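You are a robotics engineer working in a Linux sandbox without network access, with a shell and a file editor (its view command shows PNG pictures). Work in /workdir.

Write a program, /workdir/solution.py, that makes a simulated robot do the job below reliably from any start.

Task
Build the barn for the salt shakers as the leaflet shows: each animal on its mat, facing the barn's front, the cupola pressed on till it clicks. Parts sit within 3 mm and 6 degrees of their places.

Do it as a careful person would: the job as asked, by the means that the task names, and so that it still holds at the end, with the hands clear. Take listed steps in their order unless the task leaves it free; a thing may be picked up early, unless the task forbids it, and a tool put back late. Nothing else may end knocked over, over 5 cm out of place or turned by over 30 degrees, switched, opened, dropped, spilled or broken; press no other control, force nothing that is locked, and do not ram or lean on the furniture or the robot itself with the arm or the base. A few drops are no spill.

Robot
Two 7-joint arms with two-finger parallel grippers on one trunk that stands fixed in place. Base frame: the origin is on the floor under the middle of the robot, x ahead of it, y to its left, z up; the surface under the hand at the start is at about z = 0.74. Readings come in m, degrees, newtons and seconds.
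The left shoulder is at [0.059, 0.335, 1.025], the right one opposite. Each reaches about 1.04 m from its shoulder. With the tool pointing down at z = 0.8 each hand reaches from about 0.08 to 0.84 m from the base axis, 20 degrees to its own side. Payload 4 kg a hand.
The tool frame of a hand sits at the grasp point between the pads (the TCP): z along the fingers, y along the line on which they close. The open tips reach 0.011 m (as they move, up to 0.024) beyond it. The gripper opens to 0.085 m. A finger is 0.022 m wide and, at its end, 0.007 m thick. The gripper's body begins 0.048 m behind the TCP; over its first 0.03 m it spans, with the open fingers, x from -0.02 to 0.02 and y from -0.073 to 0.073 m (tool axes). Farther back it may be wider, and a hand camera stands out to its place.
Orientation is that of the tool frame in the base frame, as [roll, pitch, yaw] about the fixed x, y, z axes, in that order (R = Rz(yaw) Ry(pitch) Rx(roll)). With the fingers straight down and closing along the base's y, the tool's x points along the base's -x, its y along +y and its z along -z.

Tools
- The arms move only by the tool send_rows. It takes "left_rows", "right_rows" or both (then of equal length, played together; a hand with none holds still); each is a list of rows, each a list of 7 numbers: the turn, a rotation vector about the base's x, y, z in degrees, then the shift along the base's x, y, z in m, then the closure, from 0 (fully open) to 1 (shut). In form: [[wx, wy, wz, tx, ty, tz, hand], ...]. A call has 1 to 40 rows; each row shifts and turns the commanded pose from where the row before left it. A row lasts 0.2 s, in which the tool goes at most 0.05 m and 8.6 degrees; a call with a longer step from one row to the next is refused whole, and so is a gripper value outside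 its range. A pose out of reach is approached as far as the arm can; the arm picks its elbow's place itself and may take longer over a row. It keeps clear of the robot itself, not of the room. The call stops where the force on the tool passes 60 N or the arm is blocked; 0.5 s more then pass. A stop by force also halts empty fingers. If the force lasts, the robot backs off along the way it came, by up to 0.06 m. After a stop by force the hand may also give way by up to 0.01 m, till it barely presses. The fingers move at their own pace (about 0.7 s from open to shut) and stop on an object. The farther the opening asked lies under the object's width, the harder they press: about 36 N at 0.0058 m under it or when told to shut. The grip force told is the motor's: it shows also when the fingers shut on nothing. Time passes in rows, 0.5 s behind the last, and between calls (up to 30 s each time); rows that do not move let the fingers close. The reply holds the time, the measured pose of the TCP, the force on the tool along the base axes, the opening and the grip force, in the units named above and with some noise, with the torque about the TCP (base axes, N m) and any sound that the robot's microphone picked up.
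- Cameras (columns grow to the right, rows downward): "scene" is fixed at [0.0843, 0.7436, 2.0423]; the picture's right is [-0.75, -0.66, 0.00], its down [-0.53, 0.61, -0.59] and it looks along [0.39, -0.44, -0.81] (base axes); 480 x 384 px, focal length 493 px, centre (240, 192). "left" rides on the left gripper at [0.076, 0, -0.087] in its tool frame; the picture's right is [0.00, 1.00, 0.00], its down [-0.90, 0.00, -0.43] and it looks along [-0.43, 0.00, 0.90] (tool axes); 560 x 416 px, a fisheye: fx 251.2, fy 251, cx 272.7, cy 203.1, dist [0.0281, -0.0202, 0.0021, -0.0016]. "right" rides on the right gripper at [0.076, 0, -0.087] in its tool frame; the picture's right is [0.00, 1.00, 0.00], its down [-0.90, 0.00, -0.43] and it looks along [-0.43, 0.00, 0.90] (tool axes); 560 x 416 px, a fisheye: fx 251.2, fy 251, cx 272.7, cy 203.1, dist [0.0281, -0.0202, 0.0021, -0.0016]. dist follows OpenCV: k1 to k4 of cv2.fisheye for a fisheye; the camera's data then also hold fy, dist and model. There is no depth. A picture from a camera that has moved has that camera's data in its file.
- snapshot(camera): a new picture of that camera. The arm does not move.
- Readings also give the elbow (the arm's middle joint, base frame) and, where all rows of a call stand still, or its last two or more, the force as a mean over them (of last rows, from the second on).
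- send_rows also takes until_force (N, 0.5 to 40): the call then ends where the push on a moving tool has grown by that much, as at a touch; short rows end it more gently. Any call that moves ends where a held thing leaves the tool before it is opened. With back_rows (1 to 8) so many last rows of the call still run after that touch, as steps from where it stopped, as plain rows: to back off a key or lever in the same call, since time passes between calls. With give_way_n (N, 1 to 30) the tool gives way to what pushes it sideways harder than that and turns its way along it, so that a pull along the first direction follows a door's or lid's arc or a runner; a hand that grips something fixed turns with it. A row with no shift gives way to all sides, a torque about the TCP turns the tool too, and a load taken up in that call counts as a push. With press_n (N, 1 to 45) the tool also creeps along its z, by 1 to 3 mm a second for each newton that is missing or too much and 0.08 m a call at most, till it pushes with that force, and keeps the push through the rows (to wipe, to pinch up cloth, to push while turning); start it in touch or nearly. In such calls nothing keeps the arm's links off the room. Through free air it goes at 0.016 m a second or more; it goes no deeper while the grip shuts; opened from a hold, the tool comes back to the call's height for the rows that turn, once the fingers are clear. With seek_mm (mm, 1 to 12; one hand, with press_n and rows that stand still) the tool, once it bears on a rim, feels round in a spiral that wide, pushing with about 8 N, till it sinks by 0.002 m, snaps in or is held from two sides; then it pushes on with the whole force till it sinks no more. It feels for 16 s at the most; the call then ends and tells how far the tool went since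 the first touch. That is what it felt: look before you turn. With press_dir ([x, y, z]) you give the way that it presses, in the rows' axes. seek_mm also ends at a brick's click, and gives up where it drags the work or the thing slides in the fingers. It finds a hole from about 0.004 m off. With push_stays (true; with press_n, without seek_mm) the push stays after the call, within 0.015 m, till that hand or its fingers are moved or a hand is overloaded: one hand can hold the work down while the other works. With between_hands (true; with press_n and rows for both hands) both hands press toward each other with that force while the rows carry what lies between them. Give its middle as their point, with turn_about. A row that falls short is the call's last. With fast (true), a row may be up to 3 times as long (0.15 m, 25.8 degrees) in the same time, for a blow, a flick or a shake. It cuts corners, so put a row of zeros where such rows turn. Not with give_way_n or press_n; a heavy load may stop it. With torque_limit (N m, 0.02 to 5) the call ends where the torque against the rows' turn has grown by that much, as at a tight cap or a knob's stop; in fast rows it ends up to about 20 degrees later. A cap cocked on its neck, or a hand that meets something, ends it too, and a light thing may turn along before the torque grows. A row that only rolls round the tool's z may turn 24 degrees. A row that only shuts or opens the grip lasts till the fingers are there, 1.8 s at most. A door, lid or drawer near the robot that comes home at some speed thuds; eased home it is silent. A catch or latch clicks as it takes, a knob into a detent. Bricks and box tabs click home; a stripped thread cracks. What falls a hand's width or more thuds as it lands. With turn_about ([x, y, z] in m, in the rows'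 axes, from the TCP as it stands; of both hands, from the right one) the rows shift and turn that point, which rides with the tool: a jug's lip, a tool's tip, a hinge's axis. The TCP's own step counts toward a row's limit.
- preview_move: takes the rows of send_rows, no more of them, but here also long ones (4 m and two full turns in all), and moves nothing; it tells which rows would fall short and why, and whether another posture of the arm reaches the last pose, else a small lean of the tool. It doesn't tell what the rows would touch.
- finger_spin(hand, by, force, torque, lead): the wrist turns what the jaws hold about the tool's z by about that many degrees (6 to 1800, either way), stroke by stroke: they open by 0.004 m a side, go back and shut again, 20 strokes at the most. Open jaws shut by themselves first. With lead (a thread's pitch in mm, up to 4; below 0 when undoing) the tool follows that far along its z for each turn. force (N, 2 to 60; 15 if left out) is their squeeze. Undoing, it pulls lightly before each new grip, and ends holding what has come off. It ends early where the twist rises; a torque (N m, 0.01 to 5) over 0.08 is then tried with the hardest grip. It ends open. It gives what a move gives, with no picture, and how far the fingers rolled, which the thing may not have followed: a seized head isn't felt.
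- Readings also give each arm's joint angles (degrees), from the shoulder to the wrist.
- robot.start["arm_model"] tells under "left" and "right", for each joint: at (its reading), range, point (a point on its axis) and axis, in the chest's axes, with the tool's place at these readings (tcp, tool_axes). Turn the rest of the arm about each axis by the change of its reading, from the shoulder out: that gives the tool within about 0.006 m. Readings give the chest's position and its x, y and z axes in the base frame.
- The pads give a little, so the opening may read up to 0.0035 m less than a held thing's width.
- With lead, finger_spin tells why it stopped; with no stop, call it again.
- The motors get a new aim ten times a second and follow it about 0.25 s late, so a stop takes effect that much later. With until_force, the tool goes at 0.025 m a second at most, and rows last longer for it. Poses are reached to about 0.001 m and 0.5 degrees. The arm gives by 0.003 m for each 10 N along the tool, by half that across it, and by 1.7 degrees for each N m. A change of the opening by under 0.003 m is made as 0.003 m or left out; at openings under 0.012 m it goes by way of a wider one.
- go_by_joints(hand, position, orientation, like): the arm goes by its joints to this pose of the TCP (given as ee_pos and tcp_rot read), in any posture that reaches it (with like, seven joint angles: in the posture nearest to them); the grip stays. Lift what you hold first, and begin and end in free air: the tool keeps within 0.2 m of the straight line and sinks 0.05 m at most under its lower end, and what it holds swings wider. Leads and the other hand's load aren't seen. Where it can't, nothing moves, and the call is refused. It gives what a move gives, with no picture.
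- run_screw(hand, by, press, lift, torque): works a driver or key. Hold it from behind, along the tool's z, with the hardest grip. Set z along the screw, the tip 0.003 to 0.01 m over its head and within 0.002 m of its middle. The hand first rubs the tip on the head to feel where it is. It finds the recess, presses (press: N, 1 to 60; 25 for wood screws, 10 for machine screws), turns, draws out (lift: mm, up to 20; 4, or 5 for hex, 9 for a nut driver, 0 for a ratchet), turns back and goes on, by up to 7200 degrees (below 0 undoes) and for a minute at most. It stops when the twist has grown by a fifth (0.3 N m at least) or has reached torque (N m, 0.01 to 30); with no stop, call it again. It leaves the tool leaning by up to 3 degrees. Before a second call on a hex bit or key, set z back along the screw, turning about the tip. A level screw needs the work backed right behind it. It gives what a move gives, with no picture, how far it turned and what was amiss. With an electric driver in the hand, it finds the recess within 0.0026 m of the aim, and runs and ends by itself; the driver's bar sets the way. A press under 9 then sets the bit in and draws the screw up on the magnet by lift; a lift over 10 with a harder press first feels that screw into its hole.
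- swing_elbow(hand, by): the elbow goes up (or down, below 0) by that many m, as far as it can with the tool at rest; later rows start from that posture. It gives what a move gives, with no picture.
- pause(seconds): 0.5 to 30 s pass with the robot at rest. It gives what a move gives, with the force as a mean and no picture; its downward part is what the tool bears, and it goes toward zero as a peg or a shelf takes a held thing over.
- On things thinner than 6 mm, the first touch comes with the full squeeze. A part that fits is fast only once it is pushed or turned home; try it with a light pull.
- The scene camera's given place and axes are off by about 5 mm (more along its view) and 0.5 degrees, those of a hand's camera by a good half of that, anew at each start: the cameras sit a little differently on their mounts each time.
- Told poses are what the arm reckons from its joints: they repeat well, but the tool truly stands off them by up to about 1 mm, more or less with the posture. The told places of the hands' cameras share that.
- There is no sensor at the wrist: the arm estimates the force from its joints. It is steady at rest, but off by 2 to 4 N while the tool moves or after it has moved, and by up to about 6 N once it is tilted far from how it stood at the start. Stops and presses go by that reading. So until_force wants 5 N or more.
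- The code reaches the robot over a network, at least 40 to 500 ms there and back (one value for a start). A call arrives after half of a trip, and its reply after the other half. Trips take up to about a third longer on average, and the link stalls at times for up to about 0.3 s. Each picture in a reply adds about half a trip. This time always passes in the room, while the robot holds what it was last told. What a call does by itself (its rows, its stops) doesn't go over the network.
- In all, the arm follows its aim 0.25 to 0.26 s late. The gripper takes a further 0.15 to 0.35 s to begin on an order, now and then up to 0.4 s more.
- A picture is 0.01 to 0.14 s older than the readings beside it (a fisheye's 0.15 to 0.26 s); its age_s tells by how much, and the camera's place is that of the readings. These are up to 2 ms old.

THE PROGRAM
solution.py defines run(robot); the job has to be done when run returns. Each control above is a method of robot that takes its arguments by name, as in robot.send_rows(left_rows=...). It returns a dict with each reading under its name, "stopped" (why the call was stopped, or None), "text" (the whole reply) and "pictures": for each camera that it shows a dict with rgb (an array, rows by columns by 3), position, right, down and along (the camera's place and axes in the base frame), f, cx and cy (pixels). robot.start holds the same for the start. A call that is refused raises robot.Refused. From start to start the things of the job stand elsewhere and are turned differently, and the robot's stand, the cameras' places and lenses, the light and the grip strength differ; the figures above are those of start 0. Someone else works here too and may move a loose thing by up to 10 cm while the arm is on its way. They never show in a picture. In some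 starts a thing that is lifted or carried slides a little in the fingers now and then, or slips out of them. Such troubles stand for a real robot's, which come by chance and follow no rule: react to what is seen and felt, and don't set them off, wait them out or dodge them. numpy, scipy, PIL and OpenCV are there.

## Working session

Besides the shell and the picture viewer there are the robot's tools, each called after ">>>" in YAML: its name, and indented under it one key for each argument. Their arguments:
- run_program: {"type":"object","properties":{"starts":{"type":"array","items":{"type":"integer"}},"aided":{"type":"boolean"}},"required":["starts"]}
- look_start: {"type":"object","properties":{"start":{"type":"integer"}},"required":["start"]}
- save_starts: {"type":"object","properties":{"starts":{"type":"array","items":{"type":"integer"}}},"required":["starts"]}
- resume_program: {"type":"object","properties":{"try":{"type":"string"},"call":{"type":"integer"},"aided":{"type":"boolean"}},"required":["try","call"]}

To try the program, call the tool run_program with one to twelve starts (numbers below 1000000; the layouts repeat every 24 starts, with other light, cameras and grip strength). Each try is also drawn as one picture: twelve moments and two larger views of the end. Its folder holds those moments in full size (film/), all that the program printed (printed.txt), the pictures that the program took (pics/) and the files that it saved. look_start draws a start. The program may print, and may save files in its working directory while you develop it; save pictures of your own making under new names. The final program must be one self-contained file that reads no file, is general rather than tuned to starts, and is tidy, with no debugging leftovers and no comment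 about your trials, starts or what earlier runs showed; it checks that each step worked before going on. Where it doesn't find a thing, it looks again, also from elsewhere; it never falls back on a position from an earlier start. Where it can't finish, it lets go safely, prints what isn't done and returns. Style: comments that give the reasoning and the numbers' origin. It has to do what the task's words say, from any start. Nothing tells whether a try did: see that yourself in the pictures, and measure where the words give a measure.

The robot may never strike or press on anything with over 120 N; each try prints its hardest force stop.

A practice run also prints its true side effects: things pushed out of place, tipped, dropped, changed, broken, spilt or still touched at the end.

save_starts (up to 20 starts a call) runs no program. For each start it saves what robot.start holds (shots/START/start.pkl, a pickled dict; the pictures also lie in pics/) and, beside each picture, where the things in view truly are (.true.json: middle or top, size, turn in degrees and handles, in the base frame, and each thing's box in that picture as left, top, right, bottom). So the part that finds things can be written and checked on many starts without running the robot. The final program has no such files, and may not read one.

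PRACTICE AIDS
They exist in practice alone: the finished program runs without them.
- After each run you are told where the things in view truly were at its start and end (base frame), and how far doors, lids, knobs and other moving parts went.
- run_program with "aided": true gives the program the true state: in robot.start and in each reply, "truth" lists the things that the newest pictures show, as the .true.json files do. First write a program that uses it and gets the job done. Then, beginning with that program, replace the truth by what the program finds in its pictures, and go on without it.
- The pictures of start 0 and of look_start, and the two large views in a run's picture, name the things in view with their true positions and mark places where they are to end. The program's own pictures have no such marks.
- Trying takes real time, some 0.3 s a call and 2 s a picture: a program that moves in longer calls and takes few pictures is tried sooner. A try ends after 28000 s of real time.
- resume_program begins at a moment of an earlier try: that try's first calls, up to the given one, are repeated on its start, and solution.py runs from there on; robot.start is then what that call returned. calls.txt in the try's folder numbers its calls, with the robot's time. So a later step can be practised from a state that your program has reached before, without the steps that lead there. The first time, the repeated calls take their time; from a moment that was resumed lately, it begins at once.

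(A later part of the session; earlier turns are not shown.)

```bash
cd /workdir && cat src/h_handling.py
```

```text
# ----------------------------------------------------------------------------
# Looking: the hands as movers of their cameras.
# ----------------------------------------------------------------------------

ARM_GAP = 45                    # between the two arms


class Looker:
    def __init__(self, robot):
        self.link = Link(robot)
        self.hands = [Hand(self.link, side) for side in ("left", "right")]
        self.scene = Scene()

    def other(self, hand):
        return self.hands[hand is self.hands[0]]

    def loads(self):
        return [(SHAPES[hand.load], hand.pose @ hand.held) for hand in self.hands if hand.load]

    def travel(self, hand, goal, opening=None):
        """Take a hand to a pose by the lowest clear way. A load comes down by feel, and stays short if it meets something."""
        other = self.other(hand)
        body = hand.body if opening is None else functools.partial(hand.body, width=opening)
        room = Room([TABLE, *self.scene.things(), *other.body(other.aim)])
        routes = (hand.arm.route(hand.aim, goal, body, room, gap, hand.read("joint angles")[6])
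                  for gap in ((LOADED_GAP, CRUISE_GAP) if hand.load else (CRUISE_GAP,)))
        up, across, down = next(filter(None, routes), (None,) * 3)
        if up is None:
            raise Setback(f"there is no clear way for the {hand.side} hand")
        if opening is not None:
            hand.opening = opening
        # Two still rows at each corner, which the arm would otherwise cut.
        path = up + up[-1:] * 2 + across
        if hand.load and down:
            hand.follow(path or [hand.aim])
            if hand.feel(between(hand.aim, goal, 5, 2)):
                hand.move(raised(hand.aim, 10), 5)
        else:
            hand.follow([*path, *path[-1:] * 2 * bool(down), *down[:-1], goal])

    def rest(self, hand):
        """An idle hand waits at its home, so that the arms never cross."""
        if not hand.load and apart(hand.aim, hand.arm.home)[0] > 5:
            self.travel(hand, hand.arm.home, OPEN)

    def picture(self, hand, shot=None):
        picture, other = hand.picture(shot), self.other(hand)
        picture.riders += bare_hand(other.pose, other.width)
        return picture

    def look(self, hand, targets, unlike=(), keep_off=()):
        """A picture of some things from a good place, or None where the hand has none. The
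        hand stays on its own side of the other one, which may move through `keep_off`."""
        other, arm, body = self.other(hand), hand.arm, functools.partial(hand.body, width=OPEN)
        limbs = [*other.body(other.aim), *keep_off]
        hiders = [thing for thing in self.scene.things() + bare_hand(other.aim, other.width)
                  if not any(thing[1] is T for _, T in targets)]
        room, apart_from = Room([TABLE, *self.scene.things(), *targets, *limbs]), Room(limbs)

        def allowed(tool):
            aside = arm.sign * (arm.wrist(tool) + arm.shoulder - other.arm.wrist(other.aim) - other.arm.shoulder)[1]
            return aside > 130 and room.clears(body(tool), 28) and apart_from.clears(body(tool), ARM_GAP)
        for tool in viewpoints(hand, targets, hiders, unlike, allowed):
            if tool is hand.aim and hand.opening == OPEN:
                return self.picture(hand)
            if arm.route(tool, arm.home, body, room, CRUISE_GAP):
                with contextlib.suppress(Setback):
                    self.travel(hand, tool, OPEN)
                    return self.picture(hand)
        return None

    def both_views(self, hand, targets, keep_off=()):
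        """Pictures of some things from this hand where it is, and from the other one."""
        second = self.look(self.other(hand), targets, [(hand.pose @ hand.mount)[:3, 3]], keep_off)
        return [self.picture(hand)] + ([second] if second else [])

    def look_round(self, targets, count, pictures=()):
        """These pictures and more of some things, from new sides, by whichever hands are free: first the nearer one."""
        pictures, side = list(pictures), np.mean(bounds(targets), axis=0)[1]
        count += len(pictures)
        near, far = sorted(self.hands, key=lambda hand: -hand.arm.sign * side)
        for hand in (near, near, far, near, far):
            if not hand.load and len(pictures) < count:
                self.rest(self.other(hand))
                pictures += filter(None, [self.look(hand, targets, [picture.camera[:3, 3] for picture in pictures])])
        return pictures

    def overview(self):
        """Pictures of the whole table. The first ones also tell how the cameras sit."""
        pictures = []
        for hand in self.hands:
            self.rest(self.other(hand))
            shots = []
            for x, y, z, yaw, lean in SURVEY[hand.side]:
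                tool = pose(x, y * hand.arm.sign, z, pitch=-lean) @ pose(yaw=yaw) @ DOWN
                if self.scene.room().clears(hand.body(tool, OPEN), CRUISE_GAP):
                    self.travel(hand, tool, OPEN)
                    shots.append(hand.snapshot())
            if hand.mount is MOUNT:
                hand.calibrate(shots)
            pictures += [hand.picture(shot) for shot in shots]
        return pictures

    def find(self, name):
        """Look for a thing round where it was, then from yet other sides, and failing that, all over the table."""
        scene, pictures = self.scene, []
        if name in scene.poses:
            x, y, _ = apply(scene.poses[name], SHAPES[name].middle)
            # It may have been moved by 100 or toppled by its own length, or else it has rolled.
            for count, reach in ((3, 140), (2, 230)):
                spot, taken = Shape(box(1.35 * reach, 1.35 * reach, (0, 50), RED)), len(pictures)
                pictures = self.look_round([(spot, pose(x, y, TABLE_Z))], count, pictures)
                pictures += [self.picture(hand) for hand in self.hands if hand.load and not taken]
                for picture in pictures[taken:]:
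                    picture.riders += self.loads()
                if scene.take_stock(name, pictures, reach):
                    return
        if self.loads() or not scene.locate(name, self.overview(), TABLE_MIDDLE, 800):
            raise Missing(name, "is nowhere to be seen")

    def confirm(self, name, pictures, loads=()):
        """Make sure from close pictures that a thing is where it is thought to be, and correct that place."""
        foot = self.scene.foot(name)
        if not self.scene.refit(foot, pictures, loads):
            raise Missing(foot, "is not where it was")
        if name != foot and not self.scene.shows(name, pictures):
            raise Missing(name, "is not where it was")

    def measure(self, name, guesses, pictures, support, freedom, axes):
        """The presence and pose of a thing that is not in the scene, as measured from a support."""
        thing, scene = [(SHAPES[name], np.eye(4))], self.scene
        # The thing comes first: it hides part of its support, and its edges must not be taken for the support's.
        rough = [fit(thing, guess, pictures, scene.things(), freedom, axes, levels=(5, 3, 1.7)) for guess in guesses]
        guess = max(rough, key=lambda found: found.score).pose
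        if support:
            self.confirm(scene.foot(support), pictures, placed(thing, guess))
            scene.align(support, pictures, placed(thing, guess))
        T = fit(thing, guess, pictures, scene.things(), freedom, axes, levels=(1.7, 1)).pose
        return presence(placed(thing, T), pictures, scene.things()), T


# ----------------------------------------------------------------------------
# Handling: pick and place, with the other hand's camera as a second eye.
# ----------------------------------------------------------------------------

IN_HAND = (4, 2, 4, 4, 7, 4)    # how far a thing may sit from where it was aimed at, in the tool's axes
IN_FLAT_GRIP = (4, 1, 4, 0, 7, 0)       # flat faces can only slide along the pads
AT_REST = (3, 3, 2, 3, 3, 6)    # and from where it was let go
SEATED = 2.5                    # a part that stops higher than this over its place stands on something

# A carry under way: `goal` tells the thing's place, which moves with what is seen of its support.
Errand = collections.namedtuple("Errand", "name plan goal support")


class Handler(Looker):
    def __init__(self, robot):
        super().__init__(robot)
        self.errand, self.hitches = None, 0             # the carry under way, and the setbacks that it has had
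        self.deliveries = collections.Counter()
        self.tried = collections.defaultdict(list)      # grasps with which a thing did not get to its place

    def plan(self, name, goals):
        """How to carry a thing to one of some goals: with one hand if possible, and not by a grasp that has failed."""
        scene, shape = self.scene, SHAPES[name]
        grasps = [grasp._replace(cost=grasp.cost + 0.5 * sum(within(grasp.tool, tool, 8, 25) for tool in self.tried[name]))
                  for grasp in GRASPS[shape] + (spare_grasps(shape) if scene.fallen(name) else [])]
        carry = Carry(self.hands, name, scene.poses[name], goals, scene.room([name]), grasps)
        return carry.direct() or carry.relayed(list(scene.spots(60, [name])))

    def approach(self, name, hand, grasp):
        """Bring the open hand before a thing and look at it; tell how to go in."""
        scene = self.scene
        way = access(name, scene.poses[name], grasp, scene.room([name]))
        self.rest(self.other(hand))
        self.travel(hand, scene.poses[name] @ grasp.ready() @ pose(z=-way.retreat), way.opening)
        pictures = [self.picture(hand)]
        self.confirm(name, pictures)
        # The open hand spans 73 to either side, so small things close by have to be known well, too.
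        for other, T in scene.poses.items():
            if other != name and other in SMALL and not scene.supports[other] and within(T, scene.poses[name], 100, 181):
                scene.refit(other, pictures, levels=(3, 1.7))
        way = access(name, scene.poses[name], grasp, scene.room([name]))
        if way is None:
            raise Setback(f"there is less room for the fingers at the {name} than there seemed to be")
        return way

    def grip(self, name, where, hand, grasp, way):
        """Go in and close on a thing; back out again if that does not look or feel as it should."""
        outside, thing = hand.aim, where()
        ready = thing @ grasp.ready()
        hand.opening = way.opening
        hand.move(ready @ pose(z=-way.retreat), 8)
        try:
            if hand.feel(between(hand.aim, ready, 5, 2)):
                raise Missing(name, "has something in the fingers' way")
            # Someone may have moved it since the last look. The fingers tell that of a thing
            # that stands alone, but in a rack they might close on its neighbour.
            if name in self.scene.poses and (grasp.felt or self.scene.supports[name]):
                self.confirm(self.scene.foot(name), [self.picture(hand)])
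            if grasp.felt:
                thing = where()
                hand.move(thing @ grasp.ready(), 2)
                hand.feel(between(hand.aim, thing @ grasp.ready(-5), 2, 2))
                up = thing[:3, :3] @ grasp.up
                if (hand.pose - thing @ grasp.tool)[:3, 3] @ up > 3.5:
                    raise Setback(f"the fingers did not get down beside the {name}")
                # The fingers grow longer as they close.
                hand.send([shifted(hand.aim, up * (0.4 + tip_rise(grasp.width) - tip_rise(way.opening)))])
            hand.open_to(0)
            if grasp.settled:
                thing, grasp = thing @ grasp.tool @ inv(grasp.settled.tool), grasp.settled
            # The pads give, so that a held thing reads up to 3.5 too narrow.
            if not max(grasp.width - 6, 1.2) < hand.width < grasp.width + 5:
                raise Missing(name, f"let the fingers close to {hand.width:.0f} mm, not to {grasp.width:.0f}")
        except Setback:
            hand.open_to(way.opening)
            hand.send([*between(hand.aim, ready, 5, 2), *between(ready, outside, 12, 4)])
            raise
        hand.load, hand.grasp = name, grasp._replace(tool=frame(apply(inv(thing), hand.pose[:3, 3]), grasp.tool[:3, :3]))

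    def take(self, name, hand, grasp):
        self.tried[name].append(grasp.tool)
        self.grip(name, lambda: self.scene.poses[name], hand, grasp, self.approach(name, hand, grasp))
        support = self.scene.supports[name]
        self.scene.remove(name)
        # The heaviest part weighs 5 N; one that takes 20 is caught on something.
        if hand.feel(between(hand.aim, raised(hand.aim, CLEAR), 4, 2), force=20):
            self.release(hand, support)
            raise Missing(name, "did not come up")

    def measure_load(self, hand, pictures, support):
        """Find how the load sits in the fingers, in which it may have slid down or swung; tell whether it was seen."""
        name, tool = hand.load, hand.pose
        flat = name not in (*ANIMALS, "cupola") and not hand.grasp.felt and hand.width < 35
        pads = tool @ pose(z=tip_reach(hand.width) - 10)
        slid = [raised(tool @ hand.held, -by) for by in (0, 7, 14)]
        swung = [pads @ pose(pitch=by) @ inv(pads) @ T for by in (-40, -25, -12, 12, 25, 40) for T in slid[:2]]

        def measured(guesses):
            return self.measure(name, guesses, pictures, support, IN_FLAT_GRIP if flat else IN_HAND, tool[:3, :3])
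        seen, T = measured(slid)
        if seen < 0.55:
            seen, T = likeliest([(seen + 0.1, T), measured(swung)])
        # The fingers prove that it is there, and in the hand's shadow its presence can be as low as 0.25.
        if seen > 0.3:
            hand.grasp = hand.grasp._replace(tool=inv(T) @ tool)
        return seen > 0.3

    def hand_over(self, plan):
        giver, taker, grasp = plan.hand, plan.then.hand, plan.then.grasp
        name = giver.load

        def where():
            return giver.pose @ giver.held

        def way_in():
            way = access(name, where(), grasp, Room(bare_hand(giver.pose, giver.width)))
            if way is None:
                raise Setback(f"the {name} sits so in the fingers that the other hand cannot take it")
            return way
        self.rest(taker)
        self.travel(giver, plan.meeting @ inv(giver.held))
        way = way_in()
        self.travel(taker, where() @ grasp.tool @ pose(z=-way.retreat), way.opening)
        # If a glare hides it, it is taken as the giver has felt it.
        self.measure_load(giver, [self.picture(hand) for hand in (giver, taker)], None)
        self.grip(name, where, taker, grasp, way_in())
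        self.let_go(giver, giver.grasp._replace(up=None), Room(bare_hand(taker.pose, taker.width)))
        self.rest(giver)

    def line_up(self, hand, goal, support):
        """Hold the load over its goal, as both cameras see it. Returns the tool's pose for the goal."""
        name = hand.load
        self.travel(hand, hover(name, goal(), self.scene.room()) @ inv(hand.held))
        for _ in range(4):
            before = goal() @ inv(hand.held)
            later = hand.body(before) + hand.body(before @ pose(z=-70), OPEN) + hand.body(before @ pose(z=-120), OPEN)
            if not self.measure_load(hand, self.both_views(hand, self.loads(), later), support) and support:
                raise Setback(f"the {name} is not to be seen in the fingers")
            tool = goal() @ inv(hand.held)
            hand.move(raised(tool, HOVER), 3)
            # A small correction is made to within the arm's 0.5 mm; a larger one is looked at again.
            if within(before, tool, 4, 4) or not support:
                return tool
        raise Setback(f"the {name} does not stay put in the fingers")

    def lower(self, hand, tool, support):
        """Let the load down into its place; tell whether it got there. The arm gives by 0.3 mm for each
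        newton, so aiming 1.5 too deep seats a tab with 5 N. An animal would only be pushed askew by that."""
        name, low = hand.load, raised(tool, CLEAR - 2)
        hand.feel([*between(hand.aim, low, 4, 2), *between(low, raised(tool, -0.5 if name in ANIMALS else -1.5), 2, 2)], force=8)
        # A tab or stem that catches on its hole's rim stops up to 13 too high.
        if SEATED < hand.pose[2, 3] - tool[2, 3] < 14 and support and name not in ANIMALS:
            hand.press(12, seek_mm=3)
        return hand.pose[2, 3] - tool[2, 3] < SEATED

    def let_go(self, hand, grasp, room):
        """Open the fingers no more than needed, and draw them back."""
        thing = hand.pose @ hand.held
        way = access(hand.load, thing, grasp, room) or Access(min(max(grasp.width + 7, 13), OPEN), 0, 70)
        hand.load = None
        hand.open_to(way.opening)
        free = shifted(hand.aim, (thing @ grasp.ready() - thing @ grasp.tool)[:3, 3])
        hand.follow([*between(hand.aim, free, 4, 2), *between(free, free @ pose(z=-way.retreat), 10, 2)])

    def release(self, hand, support):
        room = self.scene.room()
        self.scene.add(hand.load, hand.pose @ hand.held, support)
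        self.let_go(hand, hand.grasp, room)

    def place(self, hand, goal, support):
        name = hand.load
        self.rest(self.other(hand))
        for _ in range(3):
            tool = self.line_up(hand, goal, support)
            try:
                if self.lower(hand, tool, support):
                    if support:         # someone may have moved that since the last look
                        self.confirm(self.scene.foot(support), [self.picture(hand)], self.loads())
                    return self.release(hand, support)
            finally:
                if hand.load:
                    hand.move(raised(tool, HOVER), 4)
        raise Setback(f"the {name} does not go down into its place")

    def inspect(self, name, pictures):
        """Measure where a thing has come to rest."""
        guess, support = self.scene.poses[name], self.scene.supports[name]
        if not support:
            self.scene.move(name, pose(*guess[:2, 3], yaw=heading(guess)) @ RESTS[name])
            return self.confirm(name, pictures)
        self.scene.remove(name)
        try:
            seen, T = self.measure(name, [guess], pictures, support, AT_REST, np.eye(3))
        finally:
            self.scene.add(name, guess, support)
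        if seen < THERE:
            raise Missing(name, "is not to be seen where it was put")
        self.scene.poses[name] = T

    def deliver(self):
        """Take what is held to its place, and see how it stands there."""
        name, plan, goal, support = self.errand
        if plan.then and plan.hand.load:
            self.hand_over(plan)
        hand = (plan.then or plan).hand
        self.place(hand, goal, support)
        self.deliveries[name, support] += 1
        self.tried[name].clear()
        self.inspect(name, self.both_views(hand, [(SHAPES[name], self.scene.poses[name])]))

    def carry(self, name, goals, support=None, plan=None):
        """Bring a thing to one of some goals."""
        plan = plan or self.plan(name, goals())
        if plan is None:
            raise Missing(name, "has no grasp that takes it to its place")
        self.errand, self.hitches = Errand(name, plan, lambda: goals()[plan.goal], support), 0
        self.take(name, plan.hand, plan.grasp)
        self.deliver()

    def set_down(self, hand):
        """Put a load down as it hangs in the fingers: on free table, or where it is if the hand gets to none."""
        name, room = hand.load, Room(self.scene.things())
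        low, high = bounds(hand.body(hand.aim)[:3])
        (x0, y0, _), drop = apply(hand.aim @ hand.held, SHAPES[name].middle), low[2] - TABLE_Z
        tools = (shifted(hand.aim, (x - x0, y - y0, HOVER - drop))
                 for _, x, y in sorted(self.scene.spots(40), key=lambda spot: spot[0] + math.hypot(spot[1] - x0, spot[2] - y0) / 100))
        self.rest(self.other(hand))
        for tool in itertools.islice((T for T in tools if hand.arm.ease(T) > 0.2 and room.clears(hand.body(T, OPEN) + hand.body(T), 25)), 3):
            try:
                self.travel(hand, tool)
                break
            except Missing:
                raise
            except Setback:
                continue
        drop = bounds(hand.body(hand.aim)[:3])[0][2] - TABLE_Z
        hand.feel(between(hand.aim, raised(hand.aim, -drop - 3), 4, 2))
        self.release(hand, None)

    def unfold(self, hand):
        """Raise a hand and take it home by its joints, elbow up."""
        home = hand.arm.home
        hand.send(between(hand.aim, raised(hand.aim, max(home[2, 3] - hand.aim[2, 3], 1)), 40, 8))
        self.link.call("go_by_joints", hand=hand.side, position=(home[:3, 3] / 1000).tolist(), like=hand.arm.joints(home),
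                       orientation=Rotation.from_matrix(home[:3, :3]).as_euler("xyz", degrees=True).tolist())
        hand.aim = hand.pose

    def withdraw(self, hand):
        """Take an empty hand home from wherever it is; among things, it rises before it opens."""
        if not self.scene.room().clears(bare_hand(hand.aim, OPEN), 15):
            start = hand.arm.coordinates(hand.aim)
            hand.send(hand.arm.leg(start, start + (0, 0, 70, 0, 0, 0), 15))
        try:
            self.rest(hand)
        except Setback:
            if not self.other(hand).load:
                self.unfold(hand)

    def recover(self, setback):
        """Learn how things stand after a setback, and get the hands empty: at the load's goal, if that can be done."""
        missing = isinstance(setback, Missing)
        if missing and setback.last is not None:
            self.scene.add(setback.name, setback.last)
        self.link.call("pause", seconds=1)
        for hand in self.hands:
            hand.aim = hand.pose
            hand.check_load()
            if not hand.load:
                self.withdraw(hand)
        if missing and all(hand.load != setback.name for hand in self.hands):
            self.find(setback.name)
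        self.hitches += 1
        holder = next((hand for hand in self.hands if hand.load), None)
        if holder and self.hitches <= 3:
            self.deliver()
        elif holder:
            self.set_down(holder)
            raise Missing(self.errand.name, "had to be put down")
```

```bash
cd /workdir && cat src/i_task.py; cat build.py
```

```text
# ----------------------------------------------------------------------------
# The job.
# ----------------------------------------------------------------------------

Step = collections.namedtuple("Step", "support places")


def step(support, x, y, z, yaws=(0,)):
    return Step(support, [pose(x, y, z, yaw) for yaw in yaws])


LOFT_Z = WALL_HIGH + LOFT_THICK
EITHER_WAY, CROSSWISE, ANY_WAY = (0, 180), (90, -90), range(0, 360, 20)
# The leaflet's steps in their order: what a part stands on, its place in the base's
# frame (x to the right seen from the front, y to the back) and the yaws that fit.
STEPS = {"back wall": step("base", 0, BACK_Y, 0),
         "right end wall": step("base", SIDE, MAT_Y, 0, CROSSWISE),
         "left end wall": step("base", -SIDE, MAT_Y, 0, CROSSWISE),
         "cow": step("base", -STALL, MAT_Y, 0),
         "pig": step("base", 0, MAT_Y, 0),
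         "rabbit": step("base", STALL, MAT_Y, 0),
         "right divider": step("base", STALL / 2, MAT_Y, 0, CROSSWISE),
         "left divider": step("base", -STALL / 2, MAT_Y, 0, CROSSWISE),
         "right gate": step("base", STALL, GATE_Y, 0),
         "middle gate": step("base", 0, GATE_Y, 0),
         "left gate": step("base", -STALL, GATE_Y, 0),
         "loft": step("base", 0, MAT_Y, LOFT_Z, EITHER_WAY),
         "gable": step("loft", 0, MAT_Y + LOFT_SLOT_Y, LOFT_Z),
         "hen": step("loft", -LOFT_MAT, MAT_Y, LOFT_Z),
         "owl": step("loft", LOFT_MAT, MAT_Y, LOFT_Z),
         "rail": step("loft", 0, MAT_Y - LOFT_SLOT_Y, LOFT_Z),
         "roof": step("loft", 0, MAT_Y, LOFT_Z, EITHER_WAY),
         "cupola": step("roof", 0, MAT_Y, LOFT_Z + PLINTH, ANY_WAY),
         "vane": step("cupola", 0, MAT_Y, LOFT_Z + PLINTH + CUPOLA_HIGH)}

# The animals that each of these parts shuts in.
SHUT_IN = {"loft": ("cow", "pig", "rabbit"), "roof": ("hen", "owl")}

TOLERANCE = (3, 6)          # from the task
BARN = Shape(box(296, 132, (-20, 130), RED))        # the room that the barn will take near the table
EASY = 2.8                  # the cost of a carry up to which no better way is looked for


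def after(name):
    return list(STEPS)[list(STEPS).index(name) + 1:]


def in_the_way(name, T, site):
    return not Room([(BARN, site)]).clears([(SHAPES[name], T)], ELBOW_ROOM)


def handy(hands, scene, name, T, site):
    """Whether a thing at T is out of the way, and can be fetched with ease when the barn has grown up to its turn."""
    if in_the_way(name, T, site):
        return False
    before = [part for part in STEPS if part not in (name, *after(name))]
    built = [(BASE, site), *((SHAPES[part], site @ STEPS[part].places[0]) for part in before)]
    # The vane only has to be picked up: the other hand takes it from there.
    goals = [T] if name == "vane" else [site @ place for place in STEPS[name].places]
    plan = Carry(hands, name, T, goals, Room([TABLE, *built, *scene.things([name, "base", *before])])).direct()
    return plan is not None and plan.cost < EASY


def parkings(hands, scene, name, site):
    """For one free spot after another, the poses in which a small thing would be handy there."""
    x0, y0, _ = scene.poses[name][:3, 3]
    spots = sorted(scene.spots(22, [name], [(BARN, site)]), key=lambda spot: spot[0] + math.hypot(spot[1] - x0, spot[2] - y0) / 400)
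    for _, x, y in spots[:30]:
        places = [pose(x, y, yaw=heading(site) + turn) @ RESTS[name] for turn in (0, 90, 180, 270)]
        yield from filter(None, [[T for T in places if handy(hands, scene, name, T, site)]])


def sites(scene):
    """Places to build at, best first: facing the robot, where both hands reach all of the barn, with little to clear away."""
    here, fixed = scene.poses["base"], Room(scene.things(("base", *SMALL)))
    small = [Room([(SHAPES[name], scene.poses[name])]) for name in SMALL if name in scene.poses]
    rated = []
    for site in [here, *(pose(x, y, here[2, 3], yaw) for x in range(470, 671, 20) for y in range(-100, 101, 15)
                         for yaw in range(-120, -59, 10))]:
        x, y, turn = site[0, 3], site[1, 3], wrap(heading(site) + 90)
        cost = ((x - 560) / 55) ** 2 + (y / 70) ** 2 + (turn / 25) ** 2 + (site is not here)
        gap = fixed.gap([(BARN, site)], 40) if cost < 7 else 0
        if gap > 12:
            crowd = sum(not thing.clears([(BARN, site)], ELBOW_ROOM) for thing in small)
            rated.append((cost + ((40 - gap) / 15) ** 2 + 0.6 * crowd, len(rated), site))
    kept = []
    for _, _, site in sorted(rated):
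        if not any(within(site, other, 40, 25) for other in kept):
            kept.append(site)
    return kept


def plan_site(hands, scene):
    """Where to build, and which small things are to wait where."""
    for site in sites(scene)[:8]:
        future, moves = scene.copy(), []
        for name in SMALL:
            if name not in future.poses or future.fallen(name) or handy(hands, future, name, future.poses[name], site):
                continue
            for places in parkings(hands, future, name, site):
                plan = Carry(hands, name, future.poses[name], places, future.room([name])).direct()
                if plan and plan.cost < EASY:
                    future.add(name, places[plan.goal])
                    moves.append((name, places[plan.goal]))
                    break
            if in_the_way(name, future.poses[name], site):
                break
        else:
            return site, moves
    raise Setback("there is no room to build the barn within reach")


class Builder(Handler):
    """Each step is passed over once it is done, so that after a setback the job is simply begun again."""

    def __init__(self, robot):
        super().__init__(robot)
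        self.job, self.done = None, set()
        self.stowings = collections.Counter()

    def survey(self):
        for hand in self.hands:
            hand.move(raised(hand.aim, max(hand.arm.home[2, 3] - hand.aim[2, 3], 1)), 40)
        for hand in self.hands:
            self.unfold(hand)
        pictures = self.overview()
        for name in RESTS:
            centre, reach = TABLE_MIDDLE, 800
            if name == "leaflet" and "rack" in self.scene.poses:
                # It is only in the way where it stands close behind the rack; farther off, the table's edges mimic it.
                centre, reach = apply(self.scene.poses["rack"], (0, 330, 0))[:2], 300
            if name not in self.scene.poses:
                seen, T = self.scene.search(name, pictures, centre, reach)
                if seen >= THERE:
                    self.scene.enter(name, T)
        # A small thing may be hidden behind another for now, but these are too large for that.
        for name in ("rack", "base", "loft", "roof"):
            if name not in self.scene.poses:
                raise Setback(f"the {name} is nowhere to be seen")

    def lay_base(self):
        """Clear a site and bring the base there, with a halt on the way if one hand cannot do it in one go."""
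        scene = self.scene
        site, moves = plan_site(self.hands, scene)
        if site is scene.poses["base"]:
            site = None
        for name, place in moves:
            self.carry(name, lambda: [place])
        if site is None:
            return
        room = scene.room(["base"])
        if Carry(self.hands, "base", scene.poses["base"], [site], room).direct() is None:
            halts = [pose(x, y, site[2, 3], yaw) for x in (560, 600, 640, 700) for y in (-40, 0, 40) for yaw in range(0, 360, 20)]
            halts = [T for T in halts if room.clears([(BASE, raised(T, 20))], 15)]
            self.carry("base", lambda: halts)
        self.carry("base", lambda: [site])

    def nearest_place(self, name):
        """The place of a part that is nearest to where it is, and how far off it is, as a share of the tolerance."""
        base, T, middle = self.scene.poses["base"], self.scene.poses[name], pose(*SHAPES[name].middle)
        places = [base @ place for place in STEPS[name].places]
        if name == "cupola":
            places = [places[0] @ pose(yaw=heading(inv(places[0]) @ T))]
        return min(((place, max(np.divide(apart(place @ middle, T @ middle), TOLERANCE))) for place in places), key=lambda p: p[1])

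    def in_place(self, name):
        """Tabs leave no play, but an animal or the vane is set again unless it is right by more than the
        measuring errs (1 mm, 2 degrees). After three tries a near miss is left, and told at the end."""
        tries = self.deliveries[name, STEPS[name].support]
        limit = 2.5 if tries >= 3 else 0.67 if tries < 2 and name in (*ANIMALS, "vane") else 1
        return name in self.scene.poses and self.nearest_place(name)[1] <= limit

    def stow(self, name):
        """Bring a part to where it can wait and be fetched well: to its slots in the rack, or onto free table. Tell whether that could be done."""
        scene = self.scene
        if name in RACK_PLACES:
            support, options = "rack", [lambda: [scene.rack_place(name)]]
        else:
            support, options = None, (places.copy for places in itertools.islice(parkings(self.hands, scene, name, scene.poses["base"]), 0, 12, 4))
        for goals in options if self.stowings[name] < 3 else ():
            plan = self.plan(name, goals())
            if plan:
                self.stowings[name] += 1
                self.carry(name, goals, support, plan)
                return True
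        return False

    def height(self, name):
        return apply(self.scene.poses[name], SHAPES[name].middle)[2]

    def strays(self, names):
        """Of these parts, the topmost first, those that are knocked out of their slots or have got in the barn's way."""
        poses = self.scene.poses
        return sorted((name for name in names if name in poses and not self.scene.supports[name] and (
            name in RACK_PLACES or name in SMALL and in_the_way(name, poses[name], poses["base"]))), key=self.height, reverse=True)

    def hindrances(self, name):
        """What to stow if a part has no way to its place: strays, the part itself, and then later plates that already stand there."""
        scene, site = self.scene, self.scene.poses["base"]
        yield from self.strays(after(name))
        if scene.fallen(name) and name in (*SMALL, *RACK_PLACES) or name in SMALL and not handy(self.hands, scene, name, scene.poses[name], site):
            yield name
        yield from (part for part in reversed(after(name)) if part in RACK_PLACES and scene.supports[part] == STEPS[part].support
                    and any(within(scene.poses[part], T, 70, 181) for T in (scene.poses[name], site @ STEPS[name].places[0])))

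    def audit(self, names):
        """See that some animals have not been brushed since they were set; look closer at any that seems to have moved."""
        poses = self.scene.poses
        pictures = self.look_round([(SHAPES[name], poses[name]) for name in names], 2)
        for name in names:
            earlier = inv(poses["base"]) @ poses[name]
            self.inspect(name, pictures)
            if within(poses["base"] @ earlier, poses[name], 1.5, 3):
                poses[name] = poses["base"] @ earlier
            else:
                self.inspect(name, self.look_round([(SHAPES[name], poses[name])], 2))
            if not self.in_place(name):
                raise Setback(f"the {name} has been pushed out of its place")

    def fit_in(self, name):
        scene, (support, places) = self.scene, STEPS[name]

        def goals():
            return [scene.poses["base"] @ place for place in places]
        if name not in scene.poses:
            self.find(name)
        if not self.in_place(name):
            for stray in self.strays(after(name)):
                if not scene.fallen(name) or self.height(stray) > self.height(name):
                    self.stow(stray)
            if name in SHUT_IN:
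                self.audit(SHUT_IN[name])
            while not (plan := self.plan(name, goals())):
                if not any(map(self.stow, self.hindrances(name))):
                    raise Missing(name, "has no grasp that takes it to its place")
            self.carry(name, goals, support, plan)
        if not self.in_place(name):
            raise Setback(f"the {name} is not quite in its place")
        place, error = self.nearest_place(name)
        scene.supports[name] = support
        if error <= 1 and name not in (*ANIMALS, "vane"):
            scene.poses[name] = place       # its slots hold it more exactly than it can be measured

    def click_on(self):
        """Press the cupola over its peg's catch. That takes some 20 N, at which it
        would slide in a grip, so the shut fingertips push on its top."""
        def tool(yaw, lean):
            # Leaning, the tips push with the outer edge of one finger, which is 6.6 thick.
            top = pose(*apply(self.scene.poses["cupola"], (0, 0, CUPOLA_HIGH)), yaw, roll=lean)
            return top @ pose(y=6.6 * np.sign(lean), z=tip_reach(0)) @ DOWN

        def cost(hand, stance):
            return effort(hand.arm, tool(*stance)) + abs(stance[1]) / 25 + apart(hand.aim, tool(*stance))[1] / 500
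        stances = itertools.product(range(0, 360, 30), range(-24, 25, 6))
        hand, stance = min(itertools.product(self.hands, stances), key=lambda option: cost(*option))
        self.rest(self.other(hand))
        self.travel(hand, raised(tool(*stance), 25), 0)
        self.confirm("cupola", [self.picture(hand)])
        clicks = self.link.clicks
        hand.move(raised(tool(*stance), 10), 5)
        hand.feel(between(hand.aim, raised(tool(*stance), -3), 2, 2))
        for force in (30, 38, 45):
            hand.press(force)
            if self.link.clicks > clicks:
                break
        else:
            print("The cupola was pressed on with 45 N, but no click was heard.")
        # The push leaves the commanded pose up to 30 under the tool.
        hand.send(between(hand.aim, raised(hand.aim, 50), 5, 2))
        hand.aim = hand.pose

    def once(self, job, work):
        self.job = job
        if job not in self.done:
            work()
            self.done.add(job)

    def assemble(self):
        self.once("search for the parts", self.survey)
        self.once("base", self.lay_base)
        for name in STEPS:
            self.job = name
            self.fit_in(name)
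            if name == "cupola":
                self.once("cupola's click", self.click_on)

    def build(self):
        setback, setbacks = None, collections.Counter()
        while setbacks[self.job] < 10:
            try:
                if setback:
                    self.recover(setback)
                self.assemble()
                break
            except Setback as new:
                print(f"Setback with the {self.job}: {new}.")
                setback = new
                setbacks[self.job] += 1
        for hand in self.hands:
            with contextlib.suppress(Setback):
                if hand.load:
                    self.set_down(hand)
        for hand in self.hands:
            with contextlib.suppress(Setback):
                self.withdraw(hand)
        left = [name for name in STEPS if "base" not in self.scene.poses or name not in self.scene.poses
                or self.nearest_place(name)[1] > 1] + ["cupola's click"] * ("cupola's click" not in self.done)
        print("Not done: the " + ", the ".join(left) + "." if left else "The barn is built.")


def run(robot):
    Builder(robot).build()
"python build.py [dev [stop=NAME] [test=NAME] [resume=RUN:KEY[:k]]]"
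import sys,glob,pickle,base64
s=''.join(open(f).read() for f in sorted(glob.glob('/workdir/src/*.py')))
a=dict(x.split('=') for x in sys.argv[2:])
if sys.argv[1:2]==['dev']:
    o=open('/workdir/dev/overlay.py').read()
    if 'stop' in a: o=o.replace('_STOP = None','_STOP = %r'%a['stop'])
    if 'drops' in a: o=o.replace('_DROPS = None','_DROPS = '+a['drops'])
    if 'test' in a: o=o.replace('_TEST = None','_TEST = %r'%open('/workdir/dev/test_%s.py'%a['test']).read())
    if 'resume' in a:
        run,key,*k=a['resume'].split(':'); c=pickle.load(open(f'/workdir/runs/{run}/dev.pkl','rb'))['ckpt']
        item=[i for i in c.items() if i[0][1]==key][int(k[0]) if k else 0]; print('resume at call',item[0][0])
        o=o.replace('_RESUME = None','_RESUME = %r'%base64.b64encode(pickle.dumps(item)).decode())
    s+=o
open('/workdir/solution.py','w').write(s); compile(s,'solution.py','exec'); print(len(s.splitlines()),'lines')
```

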